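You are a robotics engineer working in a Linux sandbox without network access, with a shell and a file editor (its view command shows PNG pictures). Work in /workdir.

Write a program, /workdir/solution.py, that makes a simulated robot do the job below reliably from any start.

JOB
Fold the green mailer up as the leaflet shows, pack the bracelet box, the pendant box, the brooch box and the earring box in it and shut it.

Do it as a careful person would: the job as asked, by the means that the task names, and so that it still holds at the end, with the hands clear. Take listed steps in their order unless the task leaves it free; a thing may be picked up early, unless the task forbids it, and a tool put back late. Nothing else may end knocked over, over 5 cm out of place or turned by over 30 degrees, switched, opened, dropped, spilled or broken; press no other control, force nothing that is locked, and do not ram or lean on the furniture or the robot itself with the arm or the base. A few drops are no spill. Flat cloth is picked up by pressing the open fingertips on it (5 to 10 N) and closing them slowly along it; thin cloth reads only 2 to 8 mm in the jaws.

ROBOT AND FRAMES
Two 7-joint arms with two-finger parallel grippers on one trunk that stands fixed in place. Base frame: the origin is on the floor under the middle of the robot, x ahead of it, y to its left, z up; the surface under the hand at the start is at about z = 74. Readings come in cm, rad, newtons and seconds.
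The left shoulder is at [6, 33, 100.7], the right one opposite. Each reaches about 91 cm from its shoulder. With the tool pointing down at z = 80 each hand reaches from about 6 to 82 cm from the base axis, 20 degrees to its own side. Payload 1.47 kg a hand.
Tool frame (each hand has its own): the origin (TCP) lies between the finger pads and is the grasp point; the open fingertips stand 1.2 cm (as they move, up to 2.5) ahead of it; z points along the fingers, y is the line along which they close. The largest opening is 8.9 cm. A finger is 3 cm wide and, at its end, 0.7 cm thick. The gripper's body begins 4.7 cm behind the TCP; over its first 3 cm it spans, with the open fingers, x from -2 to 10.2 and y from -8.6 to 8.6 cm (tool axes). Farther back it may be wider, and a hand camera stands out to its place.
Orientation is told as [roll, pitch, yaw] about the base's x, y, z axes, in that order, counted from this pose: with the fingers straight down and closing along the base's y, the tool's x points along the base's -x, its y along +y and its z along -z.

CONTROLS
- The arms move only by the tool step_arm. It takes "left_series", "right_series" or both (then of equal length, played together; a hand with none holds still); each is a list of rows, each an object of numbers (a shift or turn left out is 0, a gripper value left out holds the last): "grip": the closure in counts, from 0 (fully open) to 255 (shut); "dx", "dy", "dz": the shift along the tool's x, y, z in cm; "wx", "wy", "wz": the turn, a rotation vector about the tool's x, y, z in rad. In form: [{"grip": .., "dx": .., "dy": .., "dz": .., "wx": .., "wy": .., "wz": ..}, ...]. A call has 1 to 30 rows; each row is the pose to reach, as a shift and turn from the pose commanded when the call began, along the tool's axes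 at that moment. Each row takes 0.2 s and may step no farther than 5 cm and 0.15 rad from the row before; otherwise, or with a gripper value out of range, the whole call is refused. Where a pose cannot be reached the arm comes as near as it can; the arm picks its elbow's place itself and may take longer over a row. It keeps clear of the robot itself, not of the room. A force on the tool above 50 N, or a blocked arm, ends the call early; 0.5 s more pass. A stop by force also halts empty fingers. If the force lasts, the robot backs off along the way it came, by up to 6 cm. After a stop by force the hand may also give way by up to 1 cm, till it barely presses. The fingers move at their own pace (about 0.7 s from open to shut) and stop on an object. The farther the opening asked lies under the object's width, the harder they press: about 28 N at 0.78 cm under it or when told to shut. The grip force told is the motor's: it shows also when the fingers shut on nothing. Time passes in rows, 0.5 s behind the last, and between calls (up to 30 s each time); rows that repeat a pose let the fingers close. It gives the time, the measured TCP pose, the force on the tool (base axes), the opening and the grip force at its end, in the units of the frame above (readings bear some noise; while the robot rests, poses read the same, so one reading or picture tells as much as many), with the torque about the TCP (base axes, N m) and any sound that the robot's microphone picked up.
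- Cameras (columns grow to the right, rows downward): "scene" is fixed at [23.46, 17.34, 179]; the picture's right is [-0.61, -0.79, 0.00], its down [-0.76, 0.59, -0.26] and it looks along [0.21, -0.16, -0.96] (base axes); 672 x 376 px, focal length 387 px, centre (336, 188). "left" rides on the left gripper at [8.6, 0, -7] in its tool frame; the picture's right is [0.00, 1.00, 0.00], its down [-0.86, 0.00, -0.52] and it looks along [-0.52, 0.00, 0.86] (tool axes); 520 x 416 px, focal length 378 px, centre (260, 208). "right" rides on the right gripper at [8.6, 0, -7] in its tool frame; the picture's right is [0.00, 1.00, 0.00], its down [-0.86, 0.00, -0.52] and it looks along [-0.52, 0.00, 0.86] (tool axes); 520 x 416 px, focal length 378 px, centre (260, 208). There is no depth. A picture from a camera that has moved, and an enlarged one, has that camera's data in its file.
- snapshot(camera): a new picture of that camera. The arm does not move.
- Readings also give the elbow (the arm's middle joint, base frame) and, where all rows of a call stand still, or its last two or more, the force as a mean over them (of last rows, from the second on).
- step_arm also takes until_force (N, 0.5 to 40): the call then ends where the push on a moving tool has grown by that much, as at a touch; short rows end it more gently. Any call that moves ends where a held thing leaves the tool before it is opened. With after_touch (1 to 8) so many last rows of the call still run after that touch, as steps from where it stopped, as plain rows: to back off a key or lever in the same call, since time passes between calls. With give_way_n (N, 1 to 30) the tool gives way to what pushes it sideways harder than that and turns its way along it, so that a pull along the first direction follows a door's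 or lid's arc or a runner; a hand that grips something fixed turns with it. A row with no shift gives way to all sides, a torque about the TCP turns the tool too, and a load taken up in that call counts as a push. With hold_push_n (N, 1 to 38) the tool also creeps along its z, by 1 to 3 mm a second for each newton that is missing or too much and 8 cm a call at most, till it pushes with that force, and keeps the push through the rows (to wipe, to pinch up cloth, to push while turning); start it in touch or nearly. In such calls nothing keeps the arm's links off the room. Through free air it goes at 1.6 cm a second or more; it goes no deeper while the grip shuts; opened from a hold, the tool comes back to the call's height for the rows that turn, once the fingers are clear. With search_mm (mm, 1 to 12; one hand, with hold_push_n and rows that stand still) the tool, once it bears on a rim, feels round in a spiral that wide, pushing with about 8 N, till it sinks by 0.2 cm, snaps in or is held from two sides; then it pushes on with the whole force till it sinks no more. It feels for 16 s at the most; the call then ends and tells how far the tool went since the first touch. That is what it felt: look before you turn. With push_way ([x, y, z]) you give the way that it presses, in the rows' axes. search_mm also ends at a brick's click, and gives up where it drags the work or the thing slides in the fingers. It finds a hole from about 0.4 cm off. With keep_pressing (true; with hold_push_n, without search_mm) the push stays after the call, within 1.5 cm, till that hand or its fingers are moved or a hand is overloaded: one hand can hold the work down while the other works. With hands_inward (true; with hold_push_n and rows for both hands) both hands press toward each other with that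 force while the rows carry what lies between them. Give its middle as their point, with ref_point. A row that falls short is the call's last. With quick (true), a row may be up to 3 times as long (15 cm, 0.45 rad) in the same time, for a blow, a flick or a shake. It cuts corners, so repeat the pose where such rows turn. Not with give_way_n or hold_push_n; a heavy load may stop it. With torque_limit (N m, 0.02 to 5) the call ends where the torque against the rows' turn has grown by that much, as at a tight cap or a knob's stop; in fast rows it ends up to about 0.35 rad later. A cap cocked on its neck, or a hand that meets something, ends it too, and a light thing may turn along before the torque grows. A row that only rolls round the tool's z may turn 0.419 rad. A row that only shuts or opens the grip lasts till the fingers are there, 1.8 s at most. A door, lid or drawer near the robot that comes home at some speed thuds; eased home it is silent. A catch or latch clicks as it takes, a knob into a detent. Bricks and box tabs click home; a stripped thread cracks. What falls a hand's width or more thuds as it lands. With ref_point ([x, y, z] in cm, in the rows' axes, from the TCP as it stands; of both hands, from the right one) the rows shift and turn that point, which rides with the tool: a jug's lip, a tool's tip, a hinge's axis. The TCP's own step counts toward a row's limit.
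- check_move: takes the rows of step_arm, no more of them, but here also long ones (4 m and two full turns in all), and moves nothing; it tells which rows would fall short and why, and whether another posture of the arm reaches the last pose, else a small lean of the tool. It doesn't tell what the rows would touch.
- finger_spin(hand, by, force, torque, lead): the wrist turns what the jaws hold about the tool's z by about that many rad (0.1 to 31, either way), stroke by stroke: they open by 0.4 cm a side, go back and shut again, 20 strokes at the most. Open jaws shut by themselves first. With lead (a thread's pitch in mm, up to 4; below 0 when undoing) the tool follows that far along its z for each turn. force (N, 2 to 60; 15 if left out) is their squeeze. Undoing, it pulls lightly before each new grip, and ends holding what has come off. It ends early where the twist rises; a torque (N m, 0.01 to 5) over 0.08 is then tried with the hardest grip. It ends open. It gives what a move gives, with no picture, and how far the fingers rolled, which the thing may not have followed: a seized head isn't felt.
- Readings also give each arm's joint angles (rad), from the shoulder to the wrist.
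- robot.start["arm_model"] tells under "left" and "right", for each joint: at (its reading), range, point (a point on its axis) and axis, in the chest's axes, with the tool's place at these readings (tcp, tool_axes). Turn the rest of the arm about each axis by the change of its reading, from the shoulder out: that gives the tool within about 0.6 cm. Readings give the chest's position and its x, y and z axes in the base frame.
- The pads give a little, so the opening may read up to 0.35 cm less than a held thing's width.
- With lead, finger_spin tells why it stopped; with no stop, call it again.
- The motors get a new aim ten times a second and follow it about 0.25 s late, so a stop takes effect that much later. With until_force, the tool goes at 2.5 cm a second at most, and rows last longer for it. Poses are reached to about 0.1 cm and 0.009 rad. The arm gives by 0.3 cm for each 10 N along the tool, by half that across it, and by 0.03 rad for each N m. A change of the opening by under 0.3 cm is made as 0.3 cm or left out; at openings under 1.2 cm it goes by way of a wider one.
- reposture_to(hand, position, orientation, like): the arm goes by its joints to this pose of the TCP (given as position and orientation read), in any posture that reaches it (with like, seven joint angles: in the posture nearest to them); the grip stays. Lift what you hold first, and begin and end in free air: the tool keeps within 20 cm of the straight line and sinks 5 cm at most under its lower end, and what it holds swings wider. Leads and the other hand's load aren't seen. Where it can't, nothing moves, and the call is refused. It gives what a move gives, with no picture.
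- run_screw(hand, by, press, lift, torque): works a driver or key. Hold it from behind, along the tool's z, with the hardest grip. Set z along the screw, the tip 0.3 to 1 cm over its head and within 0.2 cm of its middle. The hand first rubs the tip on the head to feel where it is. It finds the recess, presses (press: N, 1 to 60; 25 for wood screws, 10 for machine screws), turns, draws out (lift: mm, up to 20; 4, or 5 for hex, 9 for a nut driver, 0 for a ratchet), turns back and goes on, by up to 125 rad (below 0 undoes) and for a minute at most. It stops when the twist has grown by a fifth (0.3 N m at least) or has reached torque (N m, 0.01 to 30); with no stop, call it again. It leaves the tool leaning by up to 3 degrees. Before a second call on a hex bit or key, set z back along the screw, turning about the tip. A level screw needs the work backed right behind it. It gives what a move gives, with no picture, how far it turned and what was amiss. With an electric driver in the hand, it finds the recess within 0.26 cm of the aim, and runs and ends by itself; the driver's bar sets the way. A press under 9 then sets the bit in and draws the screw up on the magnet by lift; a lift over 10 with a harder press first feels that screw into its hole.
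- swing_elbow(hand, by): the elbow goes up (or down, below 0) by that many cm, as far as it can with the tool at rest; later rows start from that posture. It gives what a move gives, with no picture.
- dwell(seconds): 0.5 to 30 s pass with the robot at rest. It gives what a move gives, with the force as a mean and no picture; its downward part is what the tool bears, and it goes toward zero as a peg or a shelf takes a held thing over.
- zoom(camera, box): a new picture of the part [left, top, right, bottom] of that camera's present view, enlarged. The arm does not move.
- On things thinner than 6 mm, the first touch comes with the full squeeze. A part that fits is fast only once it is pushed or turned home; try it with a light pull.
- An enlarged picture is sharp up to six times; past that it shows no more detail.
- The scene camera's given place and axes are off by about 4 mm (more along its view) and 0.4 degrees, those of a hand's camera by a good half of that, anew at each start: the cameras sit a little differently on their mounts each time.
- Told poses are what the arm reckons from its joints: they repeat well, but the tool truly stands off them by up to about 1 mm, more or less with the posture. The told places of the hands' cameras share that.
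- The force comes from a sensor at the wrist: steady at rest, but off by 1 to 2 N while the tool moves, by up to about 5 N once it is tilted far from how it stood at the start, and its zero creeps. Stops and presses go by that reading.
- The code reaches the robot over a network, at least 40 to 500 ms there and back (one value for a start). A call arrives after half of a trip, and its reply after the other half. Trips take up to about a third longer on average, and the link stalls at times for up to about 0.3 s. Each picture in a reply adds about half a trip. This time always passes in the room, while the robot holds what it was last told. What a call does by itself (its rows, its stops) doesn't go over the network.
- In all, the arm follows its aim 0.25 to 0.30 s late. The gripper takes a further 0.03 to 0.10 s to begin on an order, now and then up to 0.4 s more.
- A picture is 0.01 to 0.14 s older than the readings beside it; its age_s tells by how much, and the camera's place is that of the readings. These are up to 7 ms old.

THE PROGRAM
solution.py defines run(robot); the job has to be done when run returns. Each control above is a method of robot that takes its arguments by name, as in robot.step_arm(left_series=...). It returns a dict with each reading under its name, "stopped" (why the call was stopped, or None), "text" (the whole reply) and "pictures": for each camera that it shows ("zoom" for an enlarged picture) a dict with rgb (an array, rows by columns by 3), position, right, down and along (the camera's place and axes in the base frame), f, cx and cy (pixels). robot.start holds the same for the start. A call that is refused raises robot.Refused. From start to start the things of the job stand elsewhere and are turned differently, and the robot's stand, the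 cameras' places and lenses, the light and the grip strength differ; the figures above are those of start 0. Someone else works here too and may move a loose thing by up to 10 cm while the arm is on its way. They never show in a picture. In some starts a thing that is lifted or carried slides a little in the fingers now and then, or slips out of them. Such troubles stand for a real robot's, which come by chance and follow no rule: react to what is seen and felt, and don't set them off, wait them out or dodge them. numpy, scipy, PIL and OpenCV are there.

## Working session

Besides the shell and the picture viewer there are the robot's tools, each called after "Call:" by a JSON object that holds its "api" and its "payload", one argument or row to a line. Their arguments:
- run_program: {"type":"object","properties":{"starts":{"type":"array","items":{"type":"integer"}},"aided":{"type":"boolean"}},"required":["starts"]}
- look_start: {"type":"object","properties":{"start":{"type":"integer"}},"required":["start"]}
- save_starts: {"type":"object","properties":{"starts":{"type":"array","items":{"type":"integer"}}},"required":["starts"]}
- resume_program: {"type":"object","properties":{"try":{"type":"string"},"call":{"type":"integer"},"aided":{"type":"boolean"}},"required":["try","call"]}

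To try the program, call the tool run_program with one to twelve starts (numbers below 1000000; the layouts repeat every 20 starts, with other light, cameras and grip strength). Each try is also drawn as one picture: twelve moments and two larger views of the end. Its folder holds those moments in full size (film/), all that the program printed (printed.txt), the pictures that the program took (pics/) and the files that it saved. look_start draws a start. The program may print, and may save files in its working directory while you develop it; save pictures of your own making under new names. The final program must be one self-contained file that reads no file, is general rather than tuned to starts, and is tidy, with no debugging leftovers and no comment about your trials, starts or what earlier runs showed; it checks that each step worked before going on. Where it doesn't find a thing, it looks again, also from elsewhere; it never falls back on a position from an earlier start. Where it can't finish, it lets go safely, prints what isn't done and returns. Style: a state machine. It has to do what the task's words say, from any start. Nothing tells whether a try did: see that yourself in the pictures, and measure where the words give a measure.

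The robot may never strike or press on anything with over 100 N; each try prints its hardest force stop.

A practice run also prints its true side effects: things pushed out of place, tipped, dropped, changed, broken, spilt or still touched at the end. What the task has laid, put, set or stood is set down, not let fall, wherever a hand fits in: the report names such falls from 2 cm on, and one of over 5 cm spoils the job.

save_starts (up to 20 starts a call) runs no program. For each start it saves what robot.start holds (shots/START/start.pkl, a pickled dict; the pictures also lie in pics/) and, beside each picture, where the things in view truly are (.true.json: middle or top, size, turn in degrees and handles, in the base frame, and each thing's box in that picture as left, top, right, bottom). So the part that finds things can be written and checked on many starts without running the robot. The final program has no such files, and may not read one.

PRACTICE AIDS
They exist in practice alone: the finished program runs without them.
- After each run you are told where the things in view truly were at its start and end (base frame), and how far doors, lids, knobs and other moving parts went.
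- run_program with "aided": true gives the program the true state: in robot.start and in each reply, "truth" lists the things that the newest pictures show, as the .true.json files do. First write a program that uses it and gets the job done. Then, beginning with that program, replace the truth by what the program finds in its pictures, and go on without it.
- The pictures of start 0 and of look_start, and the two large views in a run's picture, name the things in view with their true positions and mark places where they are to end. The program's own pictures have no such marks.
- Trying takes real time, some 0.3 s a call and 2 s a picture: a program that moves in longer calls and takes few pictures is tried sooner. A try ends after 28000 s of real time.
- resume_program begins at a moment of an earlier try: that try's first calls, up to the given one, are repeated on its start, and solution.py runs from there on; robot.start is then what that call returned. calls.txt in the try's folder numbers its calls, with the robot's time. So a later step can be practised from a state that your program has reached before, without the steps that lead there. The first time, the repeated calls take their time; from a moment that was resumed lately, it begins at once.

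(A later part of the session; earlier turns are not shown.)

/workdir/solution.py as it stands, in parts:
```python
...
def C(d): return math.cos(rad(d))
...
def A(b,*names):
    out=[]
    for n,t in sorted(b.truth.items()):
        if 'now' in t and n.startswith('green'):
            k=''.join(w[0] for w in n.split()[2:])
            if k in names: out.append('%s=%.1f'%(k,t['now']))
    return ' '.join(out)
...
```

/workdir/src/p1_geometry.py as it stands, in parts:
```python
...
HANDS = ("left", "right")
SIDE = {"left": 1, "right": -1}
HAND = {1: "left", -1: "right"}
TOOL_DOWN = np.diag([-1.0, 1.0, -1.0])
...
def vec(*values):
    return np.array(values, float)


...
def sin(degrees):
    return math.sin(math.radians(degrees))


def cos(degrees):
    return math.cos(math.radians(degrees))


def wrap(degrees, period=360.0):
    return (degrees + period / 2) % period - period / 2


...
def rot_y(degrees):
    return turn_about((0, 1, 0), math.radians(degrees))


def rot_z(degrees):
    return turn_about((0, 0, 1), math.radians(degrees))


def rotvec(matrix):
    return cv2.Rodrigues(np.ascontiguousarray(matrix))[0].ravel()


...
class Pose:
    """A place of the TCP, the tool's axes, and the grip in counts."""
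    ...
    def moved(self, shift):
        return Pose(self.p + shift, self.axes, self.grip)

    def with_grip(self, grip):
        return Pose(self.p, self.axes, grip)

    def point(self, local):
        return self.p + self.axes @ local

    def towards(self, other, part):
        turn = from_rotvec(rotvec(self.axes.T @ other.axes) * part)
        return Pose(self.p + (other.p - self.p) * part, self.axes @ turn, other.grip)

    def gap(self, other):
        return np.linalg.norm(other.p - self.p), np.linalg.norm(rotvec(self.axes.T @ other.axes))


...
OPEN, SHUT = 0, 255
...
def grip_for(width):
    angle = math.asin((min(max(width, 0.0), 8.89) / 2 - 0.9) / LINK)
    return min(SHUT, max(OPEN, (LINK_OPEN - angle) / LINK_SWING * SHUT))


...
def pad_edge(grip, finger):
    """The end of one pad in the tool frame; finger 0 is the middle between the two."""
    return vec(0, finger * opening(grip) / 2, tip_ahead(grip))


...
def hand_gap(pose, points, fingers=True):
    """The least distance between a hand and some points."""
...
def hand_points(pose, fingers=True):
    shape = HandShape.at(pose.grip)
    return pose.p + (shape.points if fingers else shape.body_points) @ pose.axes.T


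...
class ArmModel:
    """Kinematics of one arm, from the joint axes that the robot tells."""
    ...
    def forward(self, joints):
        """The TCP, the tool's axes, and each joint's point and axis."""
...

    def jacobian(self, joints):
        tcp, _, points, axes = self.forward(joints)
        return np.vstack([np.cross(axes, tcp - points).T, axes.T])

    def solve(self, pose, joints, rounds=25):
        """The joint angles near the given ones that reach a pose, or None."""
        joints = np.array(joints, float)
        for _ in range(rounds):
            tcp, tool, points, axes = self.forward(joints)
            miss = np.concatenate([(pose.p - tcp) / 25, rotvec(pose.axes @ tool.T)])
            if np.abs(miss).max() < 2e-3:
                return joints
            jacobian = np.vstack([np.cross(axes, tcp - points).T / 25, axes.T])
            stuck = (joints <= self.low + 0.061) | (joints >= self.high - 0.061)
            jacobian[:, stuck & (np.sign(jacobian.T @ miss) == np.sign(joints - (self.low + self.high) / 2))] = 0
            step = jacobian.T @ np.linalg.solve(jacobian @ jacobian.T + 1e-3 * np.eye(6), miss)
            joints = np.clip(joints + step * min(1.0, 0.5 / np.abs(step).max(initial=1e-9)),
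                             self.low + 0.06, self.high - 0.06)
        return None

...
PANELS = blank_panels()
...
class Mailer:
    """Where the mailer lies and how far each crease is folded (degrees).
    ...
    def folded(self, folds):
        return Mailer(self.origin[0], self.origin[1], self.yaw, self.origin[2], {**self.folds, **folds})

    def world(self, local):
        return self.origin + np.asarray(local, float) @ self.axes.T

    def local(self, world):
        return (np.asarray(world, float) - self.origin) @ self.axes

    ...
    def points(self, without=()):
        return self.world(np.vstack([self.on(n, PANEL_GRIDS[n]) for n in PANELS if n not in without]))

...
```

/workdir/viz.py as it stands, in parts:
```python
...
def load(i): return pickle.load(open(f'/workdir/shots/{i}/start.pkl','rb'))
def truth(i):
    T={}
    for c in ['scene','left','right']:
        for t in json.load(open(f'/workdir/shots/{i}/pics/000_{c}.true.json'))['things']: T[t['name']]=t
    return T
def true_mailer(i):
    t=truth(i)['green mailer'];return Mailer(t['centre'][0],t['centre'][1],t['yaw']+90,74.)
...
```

```bash
cd /workdir; cat src/lib0.py; cat src/e2.py; cat viz.py
```

```text
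import numpy as np, math, time
from scipy.spatial.transform import Rotation as Rot
np.set_printoptions(precision=2, suppress=True, linewidth=200)
R0=np.diag([-1.,1.,-1.])
rad=math.radians
def V(*a): return np.array(a,float)
def Rx(d): return Rot.from_euler('x',d,degrees=True).as_matrix()
def Ry(d): return Rot.from_euler('y',d,degrees=True).as_matrix()
def Rz(d): return Rot.from_euler('z',d,degrees=True).as_matrix()
def tip_ahead(grip):
    a=rad(40.15)-0.85*grip/255
    return 1.2+5.5*math.cos(a)-4.204
def opening(grip):
    a=rad(40.15)-0.85*grip/255
    return 2*(3.5+5.5*math.sin(a)-2.6)
class Bot:
    def __init__(s,robot):
        s.r=robot; s.last=robot.start; s.cmd={}; s.grip={}; s.truth={}; s.n=0
        for h in('left','right'):
            s.sync(h); s.grip[h]=None
        s.note(robot.start)
    def note(s,r):
        for t in r.get('truth',[]) or []: s.truth[t['name']]=t
    def meas(s,h):
        return np.array(s.last[h+'_position']), Rot.from_euler('xyz',s.last[h+'_orientation']).as_matrix()@R0
    def sync(s,h): s.cmd[h]=s.meas(h)
    def force(s,h): return np.array(s.last[h+'_ft_force'])
    def go(s,left=None,right=None,step=4.0,turn=0.13,**kw):
        ways={h:w for h,w in(('left',left),('right',right)) if w}
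        n=max(len(w) for w in ways.values())
        cur={h:s.cmd[h] for h in ways}; rows={h:[] for h in ways}
        for i in range(n):
            seg={};k=1
            for h,w in ways.items():
                wp=w[min(i,len(w)-1)]; p,R=wp[0],wp[1]; g=wp[2] if len(wp)>2 else None
                rv=Rot.from_matrix(cur[h][1].T@R).as_rotvec()
                k=max(k,math.ceil(np.linalg.norm(p-cur[h][0])/step-1e-6),math.ceil(np.linalg.norm(rv)/turn-1e-6))
                seg[h]=(p,R,rv,g)
            for h,(p,R,rv,g) in seg.items():
                for j in range(1,k+1):
                    rows[h].append((cur[h][0]+(p-cur[h][0])*j/k,cur[h][1]@Rot.from_rotvec(rv*j/k).as_matrix(),g))
                cur[h]=(p,R)
        N=len(next(iter(rows.values()))); i=0
        while i<N:
            m=min(30,N-i)
            for h in ways:
                while np.linalg.norm(Rot.from_matrix(s.cmd[h][1].T@rows[h][i+m-1][1]).as_rotvec())>2.9: m-=1
            args={}
            for h in ways:
                p0,Q=s.cmd[h]; ser=[]
                for p,R,g in rows[h][i:i+m]:
                    d=Q.T@(p-p0); w=Rot.from_matrix(Q.T@R).as_rotvec()
                    row=dict(dx=d[0],dy=d[1],dz=d[2],wx=w[0],wy=w[1],wz=w[2])
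                    row={k:round(float(v),5) for k,v in row.items()}
                    if g is not None: row['grip']=float(g); s.grip[h]=g
                    ser.append(row)
                args[h+'_series']=ser
            r=s.r.step_arm(**args,**kw); s.last=r; s.note(r); s.n+=1
            if r['stopped'] or 'hold_push_n' in kw or 'give_way_n' in kw:
                for h in ways: s.sync(h)
                if r['stopped']: return r
            else:
                for h in ways: s.cmd[h]=rows[h][i+m-1][:2]
            i+=m
        return r
    def look(s,cam='scene'):
        r=s.r.snapshot(camera=cam); s.note(r); return r
    def ang(s):
        return ' '.join('%s=%.0f'%(''.join(w[0] for w in n.split()[2:]) if len(n.split())>3 else n.split()[2],t['now']) for n,t in sorted(s.truth.items()) if 'now' in t and n.startswith('green'))
class Frame:
    def __init__(s,x,y,yaw,z=74.): s.o=V(x,y,z); s.R=Rz(yaw); s.yaw=yaw
    def P(s,x,y,z): return s.o+s.R@V(x,y,z)
    def loc(s,p): return s.R.T@(np.array(p)-s.o)
    def tip(s,p,R,g=255):
        R=s.R@R@R0
        return (s.P(*p)-R[:,2]*tip_ahead(g),R,g)
def frame_true(b):
    t=b.truth['green mailer']; return Frame(t['centre'][0],t['centre'][1],t['yaw']+90)
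LOG=open('log.txt','w')
def log(*a): print(*a,file=LOG,flush=True)
def st(b,F,h,tag=''):
    p,R=b.meas(h); g=b.grip[h] or 0
    log(tag,h[0],'tip',F.loc(p+R[:,2]*tip_ahead(g)),'F',F.R.T@b.force(h),'w',b.last[h+'_gripper_width'],(b.last['stopped'] or '')[:60])
def S(d): return math.sin(rad(d))
def C(d): return math.cos(rad(d))
I=np.eye(3)
def pad(F,p,R,g,side):
    """pose that puts the tip edge of one pad (side=+1: the finger at tool +y) at p"""
    R=F.R@R@R0
    return (F.P(*p)-R[:,2]*tip_ahead(g)-R[:,1]*side*opening(g)/2,R,g)
def A(b,*names):
    out=[]
    for n,t in sorted(b.truth.items()):
        if 'now' in t and n.startswith('green'):
            k=''.join(w[0] for w in n.split()[2:])
            if k in names: out.append('%s=%.1f'%(k,t['now']))
    return ' '.join(out)
def sp(b,F,h,side,tag='',*names):
    p,R=b.meas(h); g=b.grip[h] or 0
    log(tag,h[0],'pad',F.loc(p+R[:,2]*tip_ahead(g)+R[:,1]*side*opening(g)/2),'F',F.R.T@b.force(h),A(b,*names),(b.last['stopped'] or '')[:20])
def proj(pic,P):
    d=np.asarray(P,float)-np.array(pic['position']); z=d@np.array(pic['along'])
    return np.stack([pic['cx']+pic['f']*(d@np.array(pic['right']))/z, pic['cy']+pic['f']*(d@np.array(pic['down']))/z],-1)
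def zoom_at(b,cam,P,half):
    pic=b.look(cam)['pictures'][cam]; u,v=proj(pic,P); h,w=pic['rgb'].shape[:2]
    k=pic['f']*half/np.linalg.norm(np.array(P)-pic['position'])
    r=b.r.zoom(camera=cam,box=[int(max(0,u-k*w/h)),int(max(0,v-k)),int(min(w,u+k*w/h)),int(min(h,v+k))]); return r['pictures']['zoom']
def padpos(b,F,h,side):
    p,R=b.meas(h); g=b.grip[h] or 0
    return F.loc(p+R[:,2]*tip_ahead(g)+R[:,1]*side*opening(g)/2)
def way(b,h,v): return [float(x) for x in b.cmd[h][1].T@v]
def run(robot):
    b=Bot(robot); F=frame_true(b); N=('fw',)
    T=Ry(-3.5)@Rz(90); g=0; H=Ry(27)@Rz(179); gh=0; Y=-3
    b.go(left=[F.tip((7,12,20),Rz(90),0),F.tip((1.5,Y+2,8),H,0),F.tip((1.5,Y+2,1.3),H,0)],right=[F.tip((-6,-16,22),Rz(-90),g),F.tip((-9,-16,22),Rz(-180),g),pad(F,(-15,-16,18),T,g,1)])
    b.go(left=[F.tip((1.5,Y+2,.9),H,gh)],step=.2)
    r=b.go(left=[b.cmd['left']]*8,hold_push_n=35,keep_pressing=True,push_way=way(b,'left',V(0,0,-1))); st(b,F,'left')
    b.go(right=[pad(F,(-15,Y,4),T,g,1),pad(F,(-12.3,Y,.6),T,g,1)])
    b.go(right=[pad(F,(-11.8,Y,-.05),T,g,1)],step=0.2); sp(b,F,'right',1,'down',*N)
    b.go(right=[b.cmd['right']]*10,hold_push_n=11,push_way=way(b,'right',V(1,0,0))); sp(b,F,'right',1,'push',*N)
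    for k in range(7):
        q=padpos(b,F,'right',1); a=math.degrees(math.asin(max(0,q[2])/5.85))
        b.go(right=[pad(F,(q[0]+5.85*(C(a)-C(a+j)),Y,5.85*S(a+j)),T,g,1) for j in (1,2,3,4,5)],hold_push_n=11,push_way=way(b,'right',V(C(a+2),0,-S(a+2)))); sp(b,F,'right',1,k,*N)
    st(b,F,'left')
    T=Ry(-30)@Rz(90)
    for xx,zz in ((-12,3),(-12,.7),(-10,1.2),(-8.5,2.5),(-11.3,1.),(-7.5,2.8),(-11,1.5),(-6.5,3),(-11,2),(-5.5,3),(-11,2)):
        b.go(right=[pad(F,(xx,Y,zz),T,g,1)],step=.5); sp(b,F,'right',1,xx,*N)
    b.go(right=[pad(F,(-14,Y,9),T,g,1),F.tip((-14,Y,9),T),F.tip((-14,Y,2.5),T)])
    for xx,zz in ((-5.3,3.8),(-10,3),(-4.3,3.5),(-9,3),(-3.3,3.),(-9,3)):
        b.go(right=[F.tip((xx,Y,zz),T)],step=.5); sp(b,F,'right',0,xx,*N)
    for k in range(3):
        robot.dwell(seconds=20); b.look('right'); log(A(b,'fw'))
    log(b.truth['green mailer'])
import numpy as np, cv2, json, pickle
exec(open('/workdir/src/p1_geometry.py').read())
def cam(eye,at,f=700,w=520,h=416):
    eye=np.array(eye,float);a=unit(np.array(at,float)-eye);r=unit(np.cross(a,UP));d=np.cross(a,r)
    return dict(position=eye,along=a,right=r,down=d,f=f,cx=w/2,cy=h/2,rgb=np.full((h,w,3),235,np.uint8))
def proj(pic,P):
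    d=np.asarray(P,float)-np.array(pic['position']); z=d@np.array(pic['along'])
    return np.stack([pic['cx']+pic['f']*(d@np.array(pic['right']))/z, pic['cy']+pic['f']*(d@np.array(pic['down']))/z],-1),z
FACES=[[0,1,3,2],[4,5,7,6],[0,1,5,4],[2,3,7,6],[0,2,6,4],[1,3,7,5]]
CORN=np.array([[x,y,z] for x in(-1,1) for y in(-1,1) for z in(-1,1)],float)
def polys(m,poses):
    out=[]
    if m is not None:
        for n,p in PANELS.items(): out.append((m.world(m.on(n,[(x,y,0) for x,y in p[3]])),(70,150,80)))
    for k,pose in enumerate(poses):
        s=HandShape.at(pose.grip)
        for c,a,h in zip(s.centres,s.axes,s.halves):
            P=pose.p+(c+(CORN*h)@a.T)@pose.axes.T
            for f in FACES: out.append((P[f],(200,120,120) if k==0 else (120,140,220)))
    return out
def render(pic,m,poses,text=''):
    im=pic['rgb'].copy();h,w=im.shape[:2];zb=np.full((h,w),1e9)
    v,u=np.mgrid[:h,:w];rays=pic['along']+((u-pic['cx'])/pic['f'])[...,None]*pic['right']+((v-pic['cy'])/pic['f'])[...,None]*pic['down']
    for P,col in polys(m,poses):
        uv,z=proj(pic,P)
        if z.min()<1: continue
        n=unit(np.cross(P[1]-P[0],P[-1]-P[0]));mk=np.zeros((h,w),np.uint8);q=np.round(uv).astype(np.int32)
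        cv2.fillPoly(mk,[q],1);cv2.polylines(mk,[q],True,2);i=np.nonzero(mk)
        t=((P[0]-pic['position'])@n)/(rays[i]@n+1e-9);t=np.clip(t,z.min(),z.max());ok=t<zb[i]+.02;j=(i[0][ok],i[1][ok]);zb[j]=t[ok]
        sh=.6+.4*abs(n@unit(vec(.3,.5,.8)));im[j]=(np.array(col)*sh*np.where(mk[j]==2,.55,1)[:,None]).astype(np.uint8)
    cv2.putText(im,text,(4,14),0,.45,(0,0,0));return im
def arms_of(start):
    return {h:ArmModel(start['arm_model'][h],np.array(start['chest position']),start['chest axes']) for h in HANDS}
def load(i): return pickle.load(open(f'/workdir/shots/{i}/start.pkl','rb'))
def truth(i):
    T={}
    for c in ['scene','left','right']:
        for t in json.load(open(f'/workdir/shots/{i}/pics/000_{c}.true.json'))['things']: T[t['name']]=t
    return T
def true_mailer(i):
    t=truth(i)['green mailer'];return Mailer(t['centre'][0],t['centre'][1],t['yaw']+90,74.)
def save(name,ims,cols):
    ims=list(ims)
    while len(ims)%cols: ims.append(ims[0]*0)
    cv2.imwrite('/workdir/v/'+name+'.png',np.vstack([np.hstack(ims[i:i+cols]) for i in range(0,len(ims),cols)])[...,::-1])
```

View /workdir/start0/pics/000_scene.png

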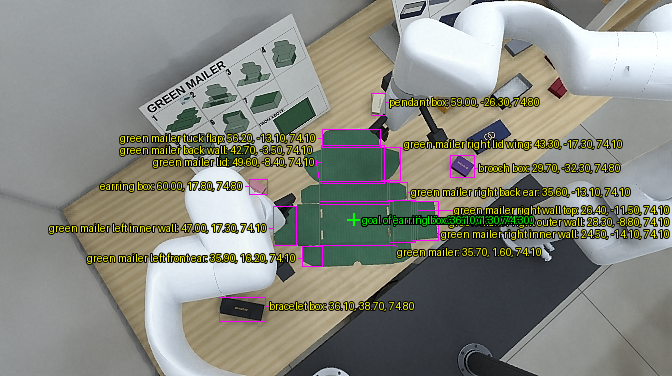

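```bash
cd /workdir; ls v pics runs; ls runs/015*; python3 - <<'E'
exec(open('viz.py').read())
for i in range(20):
    T=truth(i); m=true_mailer(i)
    s='%2d m(%.0f,%.0f,%.0f)'%(i,m.origin[0],m.origin[1],wrap(m.yaw))
    for n,t in T.items():
        if any(k in n for k in('bracelet','pendant','brooch','earring','leaflet')) and 'centre' in t:
            l=m.local(t['centre']); s+=' %s(%.0f,%.0f)'%(n[:5] if 'leaf' not in n else n[:3]+'L',l[0],l[1])
    print(s)
print(list(T))
E
```

```text
pics:

runs:
002_start4
003_start18
004_start18
005_start18
006_start18
007_start18
008_start18
009_start18
010_start18
011_start18
012_start18
013_start18
014_start18
015_start18

v:
a.png
b.png
rect.png
sc0.png
sc12.png
sc18.png
sc6.png
calls.txt
film
film.png
log.txt
pics
printed.txt
solution.py
 0 m(36,2,-36) brace(-21,30) penda(35,-9) brooc(15,-31) earri(10,27)
 1 m(36,10,-38) brace(-15,28) penda(16,-19) brooc(37,-8) earri(1,33)
 2 m(34,-12,22) brace(41,13) penda(-2,-34) brooc(25,-21) earri(32,20)
 3 m(35,-8,2) brace(23,30) penda(-9,-30) brooc(10,-24) earri(-5,26)
 4 m(31,-8,-8) brace(20,29) penda(12,-23) brooc(23,-32) earri(6,31)
 5 m(42,-2,12) brace(14,31) penda(10,-24) brooc(-2,-34) earri(25,19)
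 6 m(39,2,-2) brace(12,23) penda(1,-39) brooc(20,-32) earri(-11,30)
 7 m(38,-15,13) brace(18,21) penda(19,-18) brooc(10,-32) earri(26,32)
 8 m(45,8,-11) brace(13,23) penda(27,-17) brooc(9,-30) earri(21,27)
 9 m(39,-6,34) brace(37,19) penda(-2,-32) brooc(16,-24) earri(22,36)
10 m(36,3,-36) brace(-20,9) penda(40,-17) brooc(19,-27) earri(-9,28)
11 m(42,9,2) brace(21,22) penda(18,-19) brooc(1,-29) earri(7,28)
12 m(46,-8,-7) brace(9,33) penda(27,-14) brooc(13,-30) earri(-6,32)
13 m(43,-3,5) brace(15,31) penda(32,-26) brooc(4,-35) earri(-6,32)
14 m(35,-9,11) brace(19,22) penda(15,-26) brooc(30,-24) earri(17,35)
15 m(57,4,-26) brace(-10,31) penda(11,-33) brooc(30,-21) earri(-19,16)
16 m(41,-4,-21) brace(-1,33) penda(29,-26) brooc(19,-20) earri(13,19)
17 m(43,-6,-27) brace(7,32) penda(26,-26) brooc(27,-16) earri(-14,34)
18 m(41,3,0) brace(14,17) penda(-7,-38) brooc(24,-32) earri(22,26)
19 m(40,4,7) brace(24,26) penda(12,-38) brooc(-11,-26) earri(14,24)
['green mailer', 'bracelet box', 'green mailer inside', 'pendant box', 'brooch box', 'earring box', 'green mailer right inner wall', 'green mailer right wall top', 'green mailer left inner wall', 'green mailer left wall top', 'green mailer right outer wall', 'green mailer left outer wall', 'green mailer right back ear', 'green mailer left back ear', 'green mailer right front ear', 'green mailer left front ear']
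```

```bash
cd /workdir
cat > src/p2_rig.py <<'E'


# ----------------------------------------------------------------------------- moving the robot

class Trouble(Exception):
    """A step could not be done."""


class Rig:
    """The two arms: keeps track of what they were told and turns paths of poses into calls."""

    def __init__(self, robot):
        self.robot, self.reply = robot, robot.start
        chest = np.array(self.reply["chest position"])
        self.arms = {h: ArmModel(ARM_MODEL(robot)[h], chest, self.reply["chest axes"]) for h in HANDS}
        self.aims = {}
        for hand in HANDS:
            self.sync(hand, grip_for(self.width(hand)))

    def width(self, hand):
        return self.reply[hand + "_gripper_width"]

    def force(self, hand):
        return np.array(self.reply[hand + "_ft_force"])

    def joints(self, hand):
        return np.array(self.reply[hand + "_joint angles"])

    def pose(self, hand):
        axes = Rotation.from_euler("xyz", self.reply[hand + "_orientation"]).as_matrix() @ TOOL_DOWN
        return Pose(self.reply[hand + "_position"], axes, grip_for(self.width(hand)))

    def sync(self, hand, grip=None):
        """Takes the measured pose for the commanded one."""
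        self.aims[hand] = self.pose(hand).with_grip(self.aims[hand].grip if grip is None else grip)

    def call(self, name, **arguments):
        self.reply = getattr(self.robot, name)(**arguments)
        return self.reply

    def rows(self, paths, step, turn):
        """The paths cut into equally many poses, no farther apart than a step."""
        now, rows = {h: self.aims[h] for h in paths}, {h: [] for h in paths}
        for i in range(max(map(len, paths.values()))):
            goals = {h: path[min(i, len(path) - 1)] for h, path in paths.items()}
            gaps = np.array([now[h].gap(goal) for h, goal in goals.items()])
            count = max(1, math.ceil((gaps / (step, turn)).max() - 1e-6))
            for h, goal in goals.items():
                rows[h] += [now[h].towards(goal, (k + 1) / count) for k in range(count)]
            now = goals
        return rows

    def series(self, hand, poses):
        start, series = self.aims[hand], []
        for pose in poses:
            values = [*(pose.p - start.p) @ start.axes, *rotvec(start.axes.T @ pose.axes), pose.grip]
            series.append({k: round(float(v), 5) for k, v in zip(("dx", "dy", "dz", "wx", "wy", "wz", "grip"), values)})
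        return series

    def move(self, paths, step=4.0, turn=0.13, **options):
        """Plays paths (lists of poses, by hand) together. Returns why it was stopped, or None."""
        rows = self.rows(paths, step, turn)
        while any(rows.values()):
            count = min(30, int(2.8 / turn), *map(len, rows.values()))
            self.call("step_arm", **{h + "_series": self.series(h, r[:count]) for h, r in rows.items()}, **options)
            for hand, poses in rows.items():
                self.aims[hand] = poses[count - 1]
            if self.reply["stopped"] or "hold_push_n" in options:
                for hand in rows:
                    self.sync(hand)
            if self.reply["stopped"]:
                return self.reply["stopped"]
            rows = {h: r[count:] for h, r in rows.items()}
        return None

    def go(self, hand, *poses, **options):
        return self.move({hand: list(poses)}, **options)

    def shift(self, hand, by, **options):
        return self.go(hand, self.aims[hand].moved(by), **options)

    def grip(self, hand, grip):
        self.go(hand, self.aims[hand].with_grip(grip))

    def push(self, hand, force, way, poses=None, rows=8, **options):
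        """Presses along a way with a steady force, standing still or following poses."""
        way = [float(v) for v in way @ self.aims[hand].axes]
        return self.move({hand: poses or [self.aims[hand]] * rows}, hold_push_n=force, push_way=way, **options)

    def postures(self, hand, path):
        """Joint angles along a path, for the posture that keeps farthest from the joints' limits; or None."""
        arm, best = self.arms[hand], None
        bearing = [math.atan2(*(p - arm.points[1])[1::-1]) for p in (path[0].point(vec(0, 0, -25)), arm.tcp)]
        for roll in (-2.2, 0.0, 2.2):
            joints, found = arm.home.copy(), []
            joints[[0, 6]] = joints[0] + bearing[0] - bearing[1], roll
            for pose in path:
                joints = arm.solve(pose, joints)
                if joints is None:
                    break
                found.append(joints)
            else:
                room = min(0.5, np.minimum(found - arm.low, arm.high - found).min()) - 0.1 * abs(found[0][4])
                if best is None or room > best[0]:
                    best = room, found
        return best and best[1]

    def reposture(self, hand, pose, like):
        angles = Rotation.from_matrix(pose.axes @ TOOL_DOWN).as_euler("xyz")
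        self.call("reposture_to", hand=hand, position=pose.p.tolist(), orientation=angles.tolist(), like=like.tolist())
        self.sync(hand)

    def aside(self, hand, axes, grip, table):
        """A pose high up on the hand's own side."""
        wrist = vec(36, 34 * SIDE[hand], table + 52)
        return Pose(wrist + axes[:, 2] * 25, axes, grip)

    def ready(self, hand, path, table):
        """Brings the hand aside, turned and in the posture for a path."""
        self.sync(hand)
        wait = self.aside(hand, path[0].axes, path[0].grip, table)
        found = self.postures(hand, [wait, wait.towards(path[0], 0.5), *path])
        if found is None:
            raise Trouble("the %s hand cannot reach its work" % hand)
        self.reposture(hand, wait, found[0])
        self.grip(hand, wait.grip)
E
cat > src/dev.py <<'E'


np.set_printoptions(precision=2, suppress=True, linewidth=200)
LOG=open('log.txt','w')
def log(*a): print(*a,file=LOG,flush=True)
TRUTH={}
def ARM_MODEL(robot):
    return robot.start.get('arm_model') or ARMS_SAVED
def note(r):
    for t in r.get('truth',[]) or []: TRUTH[t['name']]=t
_call=Rig.call
def _c(self,name,**a):
    r=_call(self,name,**a); note(r)
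    if r.get('stopped'): log('   STOP',name,r['stopped'][:110])
    return r
Rig.call=_c
NAMES={'front':'front wall','back':'back wall','lid':'lid','tuck':'tuck flap','front ear':'front ear','back ear':'back ear','outer':'outer wall','top':'wall top','inner':'inner wall','wing':'lid wing'}
def tname(k): return 'green mailer '+(NAMES[k] if isinstance(k,str) else HAND[k[1]]+' '+NAMES[k[0]])
def tfolds(): return {k:TRUTH[tname(k)]['now'] for k in PANELS if k!='base' and tname(k) in TRUTH}
def short(k): return k[:2] if isinstance(k,str) else HAND[k[1]][0].upper()+''.join(w[0] for w in k[0].split())
def ang(least=1.5): return ' '.join('%s=%.1f'%(short(k),v) for k,v in tfolds().items() if abs(v)>least)
def tmailer():
    t=TRUTH['green mailer']; return Mailer(t['centre'][0],t['centre'][1],wrap(t['yaw']+90),74.,tfolds())
def see(rig,cam='scene'):
    r=rig.robot.snapshot(camera=cam); note(r); return r
def st(rig,m,h,tag='',f=0,look=True):
    if look: see(rig)
    p=rig.pose(h); t=TRUTH['green mailer']
    log(tag,h[0],m.local(p.point(pad_edge(p.grip,f))),'F',rig.force(h)@m.axes,'w%.2f'%rig.width(h),'|',m.local(t['centre']),'%.1f'%wrap(t['yaw']+90-m.yaw),ang())
E
cat > mk.sh <<'E'
#!/bin/bash
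cd /workdir; cat src/p1_geometry.py src/p2_rig.py src/dev.py "$@" > solution.py; python3 -c "import ast;ast.parse(open('solution.py').read())"
E
chmod +x mk.sh
cat > off.py <<'E'
exec(open('/workdir/viz.py').read()); exec(open('/workdir/src/p2_rig.py').read())
np.set_printoptions(precision=2, suppress=True, linewidth=200)
def ARM_MODEL(r): return r.start['arm_model']
class FR:
    def __init__(s,i): s.start=load(i)
def rig_of(i): return Rig(FR(i))
def hh(a,b): return min(hand_gap(a,hand_points(b)),hand_gap(b,hand_points(a)))
E
python3 - <<'E'
exec(open('/workdir/off.py').read())
def onfront(m,a,r,Y,lean,roll,grip,f=None):
    p=vec(5.65-r*cos(a),Y,.15+r*sin(a))
    return m.pose(p,rot_y(-lean)@rot_z(roll),grip,f)
for i in range(20):
    rig=rig_of(i); m=true_mailer(i); out=[]
    for F,G in(('left','right'),('right','left')):
        s=SIDE[F]
        hold=m.pose((8.5,0,.3),rot_y(12)@rot_z(180),OPEN)
        Y=3*s
        path=[onfront(m,0,17.2,Y,3.5,-90*s,0,pad_edge(0,-s)),onfront(m,25,17.2,Y,3.5,-90*s,0,pad_edge(0,-s)),onfront(m,10,16.5,Y,35,-90*s,0,pad_edge(0,-s)),onfront(m,50,14,Y,40,-90*s,255),onfront(m,75,14,Y,15,-90*s,255)]
        a=rig.postures(G,[hold]); b=rig.postures(F,path)
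        out.append('%s %s %s hh%s'%(F[0],None if a is None else a[0][4:],None if b is None else np.array(b)[[0,3],4:].ravel(),np.array([hh(hold,p) for p in path]).min().round(1)))
    print(i,*out)
E
```

```text
0 l [0.82 0.85 0.64] [ 0.06  0.28  1.67 -0.22 -0.33  1.98] hh2.9 r [-0.04  0.93  0.17] [-0.04  0.47 -2.99 -0.66  1.1  -2.41] hh2.9
1 l [0.23 0.68 1.2 ] [1.23 0.66 0.62 1.9  0.28 0.05] hh2.9 r [ 1.01  1.25 -0.66] [-0.26  0.61 -2.73 -0.71  1.29 -2.36] hh2.9
2 l [ 0.65  0.93 -0.28] [0.2  0.58 2.99 0.37 0.92 2.99] hh2.9 r [0.13 0.8  1.08] None hh2.9
3 l [-0.38  0.82  0.77] [-0.41  0.48  2.99 -0.04  0.42  2.96] hh2.9 r [0.02 0.91 0.79] [0.13 0.27 2.24 0.77 0.29 2.18] hh2.9
4 l [-0.92  1.    1.33] [-0.56  0.46  2.98 -0.14  0.3   2.93] hh2.9 r [-0.04  0.89  0.73] [-0.39  0.31  2.95  0.    0.52  2.99] hh2.9
5 l [ 0.67  1.13 -0.01] [-0.05  0.44  2.72 -0.09  0.42  2.99] hh2.9 r [0.46 0.98 0.51] [ 0.29  0.35  1.89 -0.82 -0.1   2.99] hh2.9
6 l [0.7  1.08 0.25] [-0.21  0.34  2.53 -0.44  0.16  2.99] hh2.9 r [0.14 0.89 0.47] [ 0.34  0.41  2.29 -0.17  0.28  2.93] hh2.9
7 l [ 0.55  0.9  -0.17] [-0.1   0.59  2.99  0.16  0.71  2.98] hh2.9 r [-0.02  0.97  1.03] None hh2.9
8 l [-0.65  1.17  1.17] [-0.13  0.32  2.06 -0.5  -0.21  2.58] hh2.9 r [0.19 0.99 0.18] [-0.43  0.58  2.99 -0.07  0.45  2.96] hh2.9
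9 l [-0.53  1.03  0.41] [-0.37  0.59 -2.82 -0.83  1.2  -2.39] hh2.9 r [0.26 0.75 1.04] [-0.57  0.34  1.99  0.32 -0.36  1.34] hh2.9
10 l [0.8  0.85 0.69] None hh2.9 r [-0.08  0.92  0.16] [-0.03  0.5  -2.99  0.08  0.94 -2.97] hh2.9
11 l [0.1  1.1  0.63] [-0.26  0.31  2.45 -0.18  0.05  2.69] hh2.9 r [0.16 0.88 0.36] [-0.    0.49  2.5  -0.3   0.28  2.97] hh2.9
12 l [0.71 1.1  0.1 ] [ 0.09  0.5   2.26 -0.5   0.14  2.96] hh2.9 r [0.42 1.26 0.37] [ 0.38  0.38  2.05 -0.51  0.12  2.99] hh2.9
13 l [0.7  1.14 0.05] [-0.23  0.45  2.7  -0.28  0.29  2.99] hh2.9 r [0.29 1.01 0.52] [ 0.31  0.37  1.99 -0.66  0.02  2.99] hh2.9
14 l [ 0.58  0.91 -0.04] [-0.15  0.48  2.99  0.12  0.61  2.99] hh2.9 r [0.15 0.86 0.86] None hh2.9
15 l [-0.32  1.27  1.04] [ 0.08  0.49  1.52  0.05 -0.27  1.54] hh2.9 r [0.11 1.47 0.02] [-0.26  0.69  2.94 -0.02  0.61  2.98] hh2.9
16 l [-0.78  0.99  1.35] [-0.29  0.4   2.26 -0.8  -0.13  2.94] hh2.9 r [-0.01  1.08  0.37] [-1.48  1.3  -2.57 -1.46  1.54 -2.32] hh2.9
17 l [0.74 0.97 0.38] [-0.02  0.42  1.93 -0.97 -0.24  2.95] hh2.9 r [0.1  1.2  0.23] [-1.46  1.28 -2.54 -1.43  1.53 -2.31] hh2.9
18 l [0.73 1.14 0.21] [-0.18  0.35  2.51 -0.45  0.15  2.99] hh2.9 r [0.18 0.92 0.45] [ 0.39  0.44  2.18 -0.35  0.22  2.99] hh2.9
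19 l [0.65 1.13 0.2 ] [-0.26  0.35  2.72 -0.13  0.27  2.9 ] hh2.9 r [0.13 0.84 0.56] [ 0.39  0.43  2.09 -0.47  0.15  2.99] hh2.9
```

```bash
cd /workdir; python3 - <<'E'
import re
s=open('src/p2_rig.py').read()
a=s.index('    def postures'); b=s.index('    def reposture')
s=s[:a]+'''    def postures(self, hand, path):
        """Joint angles along a path, for the posture that keeps farthest from the joints' limits; or None."""
        arm, best = self.arms[hand], None
        for joints in arm.seeds(path[0]):
            found = []
            for pose in path:
                joints = arm.solve(pose, joints)
                if joints is None:
                    break
                found.append(joints)
            else:
                room = min(0.4, np.minimum(found - arm.low, arm.high - found).min()) - 0.1 * abs(found[0][4])
                if best is None or room > best[0]:
                    best = room, found
        return best and best[1]

'''+s[b:]
open('src/p2_rig.py','w').write(s)
s=open('src/p1_geometry.py').read()
s=s.replace('''    def solve(self, pose''','''    def seeds(self, pose):
        """Postures to start a search from: the arm swung toward the pose, the wrist rolled either way."""
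        joints = self.home.copy()
        there, here = pose.point(vec(0, 0, -25)) - self.points[1], self.tcp - self.points[1]
        joints[0] += (math.atan2(there[1], there[0]) - math.atan2(here[1], here[0])) * self.axes[0, 2]
        _, tool, _, axes = self.forward(joints)
        turn = tool.T @ pose.axes
        roll = joints[6] + math.atan2(turn[1, 0] - turn[0, 1], turn[0, 0] + turn[1, 1]) * (axes[6] @ tool[:, 2])
        rolls = [r for r in roll + 2 * math.pi * np.arange(-1, 2) if abs(r) < 3.9]
        return [np.append(joints[:6], np.clip(r, self.low[6] + 0.1, self.high[6] - 0.1)) for r in rolls]

    def solve(self, pose''')
s=s.replace('''    def jacobian(self, joints):
        tcp, _, points, axes = self.forward(joints)
        return np.vstack([np.cross(axes, tcp - points).T, axes.T])

''','')
open('src/p1_geometry.py','w').write(s)
E
python3 - <<'E'
exec(open('/workdir/off.py').read())
rig=rig_of(0)
for h in HANDS: print(rig.arms[h].low,rig.arms[h].high,rig.arms[h].axes[0])
def onfront(m,a,r,Y,lean,roll,grip,f=None):
    p=vec(5.65-r*cos(a),Y,.15+r*sin(a))
    return m.pose(p,rot_y(-lean)@rot_z(roll),grip,f)
for i in (0,1,2,4,7,9,10,15,16,18):
    rig=rig_of(i); m=true_mailer(i); out=[]
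    for F,G in(('left','right'),('right','left')):
        s=SIDE[F]
        hold=m.pose((8.5,0,.3),rot_y(12)@rot_z(180),OPEN)
        Y=3*s
        path=[onfront(m,0,17.2,Y,3.5,90*s,0,pad_edge(0,s)),onfront(m,25,17.2,Y,3.5,90*s,0,pad_edge(0,s)),onfront(m,10,16.5,Y,35,90*s,0,pad_edge(0,s)),onfront(m,50,14,Y,40,90*s,255),onfront(m,75,14,Y,15,90*s,255)]
        a=rig.postures(G,[hold]); b=rig.postures(F,path)
        out.append('%s %s %s hh%s'%(F[0],None if a is None else a[0][4:],None if b is None else np.array(b)[[0,3],4:].ravel(),np.array([hh(hold,p) for p in path]).min().round(1)))
    print(i,*out)
E
```

```text
[-3.05 -2.02 -3.05 -0.05 -3.05 -1.66 -3.05] [3.05 2.06 3.05 3.16 3.05 3.11 3.05] [ 0.  0. -1.]
[-3.05 -2.02 -3.05 -0.05 -3.05 -1.66 -3.05] [3.05 2.06 3.05 3.16 3.05 3.11 3.05] [0. 0. 1.]
0 l [0.8  0.84 0.65] [ 0.18  0.29 -1.56 -0.28 -0.33 -1.11] hh2.9 r [ 0.49  1.01 -0.18] [ 0.38  0.5  -0.16 -0.44  0.99  0.57] hh2.9
1 l [0.23 0.68 1.2 ] [ 0.73  0.33 -2.19  1.88  0.42 -2.99] hh2.9 r [ 0.63  0.98 -0.43] [-0.14  0.6   0.32 -0.65  1.25  0.74] hh2.9
2 l [-0.81  1.03  0.75] [-0.12  0.57  0.08 -0.75  1.09  0.63] hh2.9 r [0.23 0.81 1.02] [-1.35  0.8  -0.46 -1.82 -0.17  0.17] hh2.9
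4 l [-0.69  0.84  1.18] [-0.17  0.39 -0.45 -1.15  0.67  0.5 ] hh2.9 r [0.09 0.89 0.64] [-0.94  0.47  0.19 -1.17  1.05  0.66] hh2.9
7 l [ 0.57  0.92 -0.19] [-0.12  0.59 -0.14 -0.82  0.93  0.5 ] hh2.9 r [0.16 0.98 0.92] [-0.72  0.32 -0.79 -1.66  0.17  0.02] hh2.9
9 l [-0.9   1.23  0.62] [ 0.14  0.56 -0.03 -0.57  1.05  0.58] hh2.9 r [0.54 0.82 0.86] [-1.17  0.66 -0.74 -2.02  0.24  0.01] hh2.9
10 l [0.81 0.86 0.68] None hh2.9 r [ 0.28  0.94 -0.08] [ 0.48  0.56 -0.22 -0.24  0.96  0.41] hh2.9
15 l [-0.49  1.3   1.11] [ 0.24  0.5  -1.73  0.13 -0.27 -1.67] hh2.9 r [ 0.27  1.49 -0.02] [-0.65  0.79  0.04 -1.09  1.01  0.48] hh2.9
16 l [-0.61  0.9   1.24] [-0.11  0.39 -1.   -1.61  0.26  0.38] hh2.9 r [0.01 1.08 0.36] [-0.92  0.61  0.3  -0.55  0.58  0.29] hh2.9
18 l [0.73 1.14 0.21] [ 0.02  0.35 -0.78 -1.31  0.56  0.45] hh2.9 r [0.38 0.95 0.32] [ 0.48  0.45 -1.02 -0.83  0.34  0.21] hh2.9
```

```bash
cd /workdir; cat > src/e3.py <<'E'
def run(robot):
    note(robot.start); rig=Rig(robot); m=tmailer(); m=m.folded(dict.fromkeys(PANELS,0.))
    mid=m.world((-11,0,0))
    s=1 if mid[1]<0 else -1
    F,G=HAND[s],HAND[-s]; Y=3*s
    def arc(a,r,lean,grip,f=None,off=0):
        return m.pose((5.65-r*cos(a)+off*sin(a),Y,r*sin(a)+off*cos(a)),rot_y(-lean)@rot_z(90*s),grip,f)
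    hold=m.pose((8.7,0,.75),rot_y(12)@rot_z(180),OPEN)
    E=pad_edge(0,s)
    log('pad side',m.local(arc(0,17.5,3.5,0,E).point(pad_edge(0,-s))))
    rig.ready(G,[hold.moved(UP*10),hold],74); rig.ready(F,[arc(0,17.5,3.5,0,E).moved(UP*10),arc(0,17.5,3.5,0,E),arc(25,17,3.5,0,E),arc(25,17,35,0,E),arc(50,14,40,255),arc(75,14,15,255)],74)
    log(rig.joints(F),rig.joints(G))
    rig.move({G:[hold.moved(UP*10),hold],F:[arc(0,17.7,3.5,0,E).moved(UP*12),arc(0,17.7,3.5,0,E).moved(UP*.8)]})
    log(rig.joints(F),rig.joints(G))
    rig.push(G,28,-UP,keep_pressing=True); st(rig,m,G,'hold')
    rig.go(F,arc(0,17.5,3.5,0,E,-.05),step=.3); st(rig,m,F,'down',s)
    rig.push(F,7,m.axes[:,0]); st(rig,m,F,'push',s)
    for k in range(2):
        q=m.local(rig.pose(F).point(E)); a=math.degrees(math.atan2(q[2],5.65-q[0])); r=math.hypot(q[2],5.65-q[0])
        rig.push(F,6,m.axes@vec(cos(a+6),0,-sin(a+6)),[arc(a+j,r,3.5,0,E) for j in np.arange(1,14,1.5)]); st(rig,m,F,'lift',s)
    rig.go(F,arc(24,20,3.5,0,E)); rig.sync(F); st(rig,m,F,'off',s); st(rig,m,G,'hold')
    a=tfolds()['back']
    if a<3: return
    rig.go(F,arc(20,21,35,0,E),arc(0,19,35,0,E,.4),arc(0,16,35,0,E,.4)); st(rig,m,F,'under',s)
    rig.go(F,*[arc(a,15.5,35,0,E) for a in (10,20,30)],step=1.5); st(rig,m,F,'30',s)
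    rig.go(F,*[arc(a,14.5,35,0,E) for a in (40,50,55)],step=1.5); st(rig,m,F,'55',s)
    rig.go(F,*[arc(55,14,35,g,pad_edge(g,s)) for g in (50,100,150,200,230,255,255)]); st(rig,m,F,'grasp',0)
    log(rig.reply[F+'_grip_force'],rig.joints(F))
    for a in (65,75,68,61,54):
        rig.go(F,arc(a,14,90-a,255,off=.15),turn=.05); st(rig,m,F,a,0)
    rig.sync(G); rig.shift(G,UP*3); rig.sync(G); rig.go(G,rig.aims[G].moved(UP*10+m.axes[:,1]*-s*5),rig.aside(G,hold.axes,0,74)); st(rig,m,F,'free')
    # lower the base: the wall keeps its slope
    def wall(a,b,lift=0):
        h=vec(5.65-11.3*cos(b),Y,.15+11.3*sin(b)+lift)
        return m.pose(h+2.7*vec(-cos(a),0,sin(a)),rot_y(a-90)@rot_z(90*s),255)
    for b in (40,25,10,0):
        rig.go(F,wall(55,b),step=1); st(rig,m,F,'b%d'%b)
    for a in (70,90,100,106,100,95,90):
        rig.go(F,wall(a,0),turn=.07); st(rig,m,F,'a%d'%a); log('    tq',np.array(rig.reply[F+'_torque'])@m.axes)
    rig.grip(F,170); st(rig,m,F,'open')
    for k in range(2): robot.dwell(seconds=20); st(rig,m,F,'wait')
E
./mk.sh src/e3.py
```

```text
(no output)
```

Call:
{"api": "run_program", "payload": {
  "starts": [18],
  "aided": true
}}

```text
start 18: the program ran to its end; ended at 23 s after 18 calls; force stops 0; side effects: mailer back is still touched; picture: runs/016_start18/film.png
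truly, at the start (base frame, cm): green mailer middle [40.9, 2.6, 74.1], turned -90.0 degrees; bracelet box middle [55.2, 19.9, 74.8], turned 167.0 degrees; green mailer inside top [41.3, 2.6, 74.3], turned -90.0 degrees; pendant box middle [33.6, -35.7, 74.8], turned -130.0 degrees; brooch box middle [65.1, -29.6, 74.8], turned 153.0 degrees; earring box middle [62.6, 28.1, 74.8], turned -103.0 degrees; green mailer left wall top middle [40.9, 18.7, 74.1], turned to 0.0 degrees (shut 90.0, open 0.0); green mailer left inner wall middle [41.0, 21.9, 74.1], turned to 0.0 degrees (shut 90.0, open 0.0); green mailer left outer wall middle [40.9, 15.4, 74.1], turned to -0.0 degrees (shut 90.0, open 0.0); green mailer left back ear middle [49.4, 14.6, 74.1], turned to 0.0 degrees (shut 90.0, open 0.0); green mailer left front ear middle [32.5, 14.6, 74.1], turned to -0.0 degrees (shut 90.0, open 0.0); green mailer right inner wall middle [40.8, -16.7, 74.1], turned to 0.0 degrees (shut 90.0, open 0.0); green mailer right wall top middle [40.8, -13.5, 74.1], turned to 0.0 degrees (shut 90.0, open 0.0); green mailer left lid wing middle [58.1, 13.4, 74.1], turned to 0.0 degrees (shut 90.0, open 0.0); green mailer right outer wall middle [40.9, -10.2, 74.1], turned to -0.0 degrees (shut 90.0, open 0.0); green mailer back wall middle [49.5, 2.6, 74.1], turned to -0.0 degrees (shut 90.0, open 0.0)
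truly, at the end (base frame, cm): green mailer middle [41.4, 2.3, 74.4], turned -90.0 degrees; bracelet box middle [55.2, 19.9, 74.8], turned 167.0 degrees; green mailer inside top [41.8, 2.3, 74.5], turned -90.0 degrees; pendant box middle [33.6, -35.7, 74.8], turned -130.0 degrees; brooch box middle [65.1, -29.6, 74.8], turned 153.0 degrees; earring box middle [62.6, 28.1, 74.8], turned -103.0 degrees; green mailer back wall middle [50.0, 2.3, 74.1], turned to 2.3 degrees (shut 90.0, open 0.0); green mailer lid middle [58.4, 2.4, 74.2], turned to 0.4 degrees (shut 90.0, open 0.0); green mailer front wall middle [32.8, 2.3, 74.7], turned to 0.2 degrees (shut 90.0, open 0.0); green mailer left back ear middle [49.8, 14.3, 74.2], turned to 0.1 degrees (shut 90.0, open 0.0); green mailer right back ear middle [49.9, -9.6, 74.2], turned to 0.1 degrees (shut 90.0, open 0.0); green mailer right front ear middle [33.0, -9.7, 74.7], turned to 0.0 degrees (shut 90.0, open 0.0); green mailer left lid wing middle [58.5, 13.2, 74.2], turned to 0.2 degrees (shut 90.0, open 0.0); green mailer right lid wing middle [58.5, -8.5, 74.2], turned to 0.1 degrees (shut 90.0, open 0.0); green mailer left outer wall middle [41.3, 15.1, 74.4], turned to 0.3 degrees (shut 90.0, open 0.0); green mailer right outer wall middle [41.4, -10.5, 74.4], turned to 0.3 degrees (shut 90.0, open 0.0)
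truly, parts that move: green mailer left wall top turns from 90 (shut) to 0 (open) degrees: 0 at the start, 0 to 0 on the way, 0 at the end; green mailer left inner wall turns from 90 (shut) to 0 (open) degrees: 0 at the start, 0 to 0 on the way, 0 at the end; green mailer left outer wall turns from 90 (shut) to 0 (open) degrees: -0 at the start, -0 to 0.3 on the way, 0.3 at the end; green mailer left back ear turns from 90 (shut) to 0 (open) degrees: 0 at the start, 0 to 0.1 on the way, 0.1 at the end; green mailer left front ear turns from 90 (shut) to 0 (open) degrees: -0 at the start, -0 to -0 on the way, 0 at the end; green mailer right inner wall turns from 90 (shut) to 0 (open) degrees: 0 at the start, 0 to 0 on the way, 0 at the end; green mailer right wall top turns from 90 (shut) to 0 (open) degrees: 0 at the start, 0 to 0 on the way, 0 at the end; green mailer left lid wing turns from 90 (shut) to 0 (open) degrees: 0 at the start, 0 to 0.2 on the way, 0.2 at the end
```

```bash
cd /workdir; d=$(ls -d runs/*|tail -1); echo $d; cat $d/log.txt
```

```text
runs/016_start18
pad side [-2.97 -3.    0.54]
[ 0.83 -0.81 -0.65  2.45 -0.48  1.36 -1.14] [ 0.24 -0.64 -0.21  2.42 -0.1   1.55  0.09]
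[ 1.25  0.25 -0.34  2.45  0.08  0.42 -0.73] [0.5  0.62 0.08 1.78 0.09 0.93 0.51]
hold l [ 8.81 -0.12  0.55] F [-8.7  5.  26.8] w8.91 | [ 0.2 -0.2  0.2] 0.0 
down r [-11.86  -2.95   0.02] F [-0.1 -0.3  1.5] w8.87 | [ 0.2 -0.2  0.2] 0.0 
push r [-11.18  -2.99   0.04] F [-6.5 -1.1  4.3] w8.91 | [ 0.3 -0.2  0.2] 0.0 
lift r [-10.63  -3.14   3.57] F [-5.1 -1.  -0.2] w8.87 | [ 0.6 -0.3  1.2] 0.0 fr=4.1 ba=10.3
lift r [-9.42 -3.08  7.15] F [-6.1 -2.1  1.1] w8.91 | [ 0.9 -0.3  2.3] 0.0 fr=6.5 ba=21.8
off r [-12.25  -2.84   8.2 ] F [-0.2 -0.2  0.4] w8.87 | [ 0.5 -0.3  0.4] 0.0 ba=2.3
hold l [ 9.09 -0.22  0.52] F [-5.7  3.6 27.6] w8.91 | [ 0.5 -0.3  0.4] 0.0 ba=2.3
```

```bash
cd /workdir; python3 - <<'E'
s=open('src/e3.py').read()
s=s.replace("for k in range(2):\n        q=","for k in range(3):\n        q=").replace("rig.go(F,arc(24,20,3.5,0,E)); rig.sync(F)","rig.sync(F); rig.shift(F,-m.axes[:,0]*5); rig.sync(F)").replace("if a<3: return","if a<2: return")
open('src/e3.py','w').write(s)
E
./mk.sh src/e3.py
```

```text
(no output)
```

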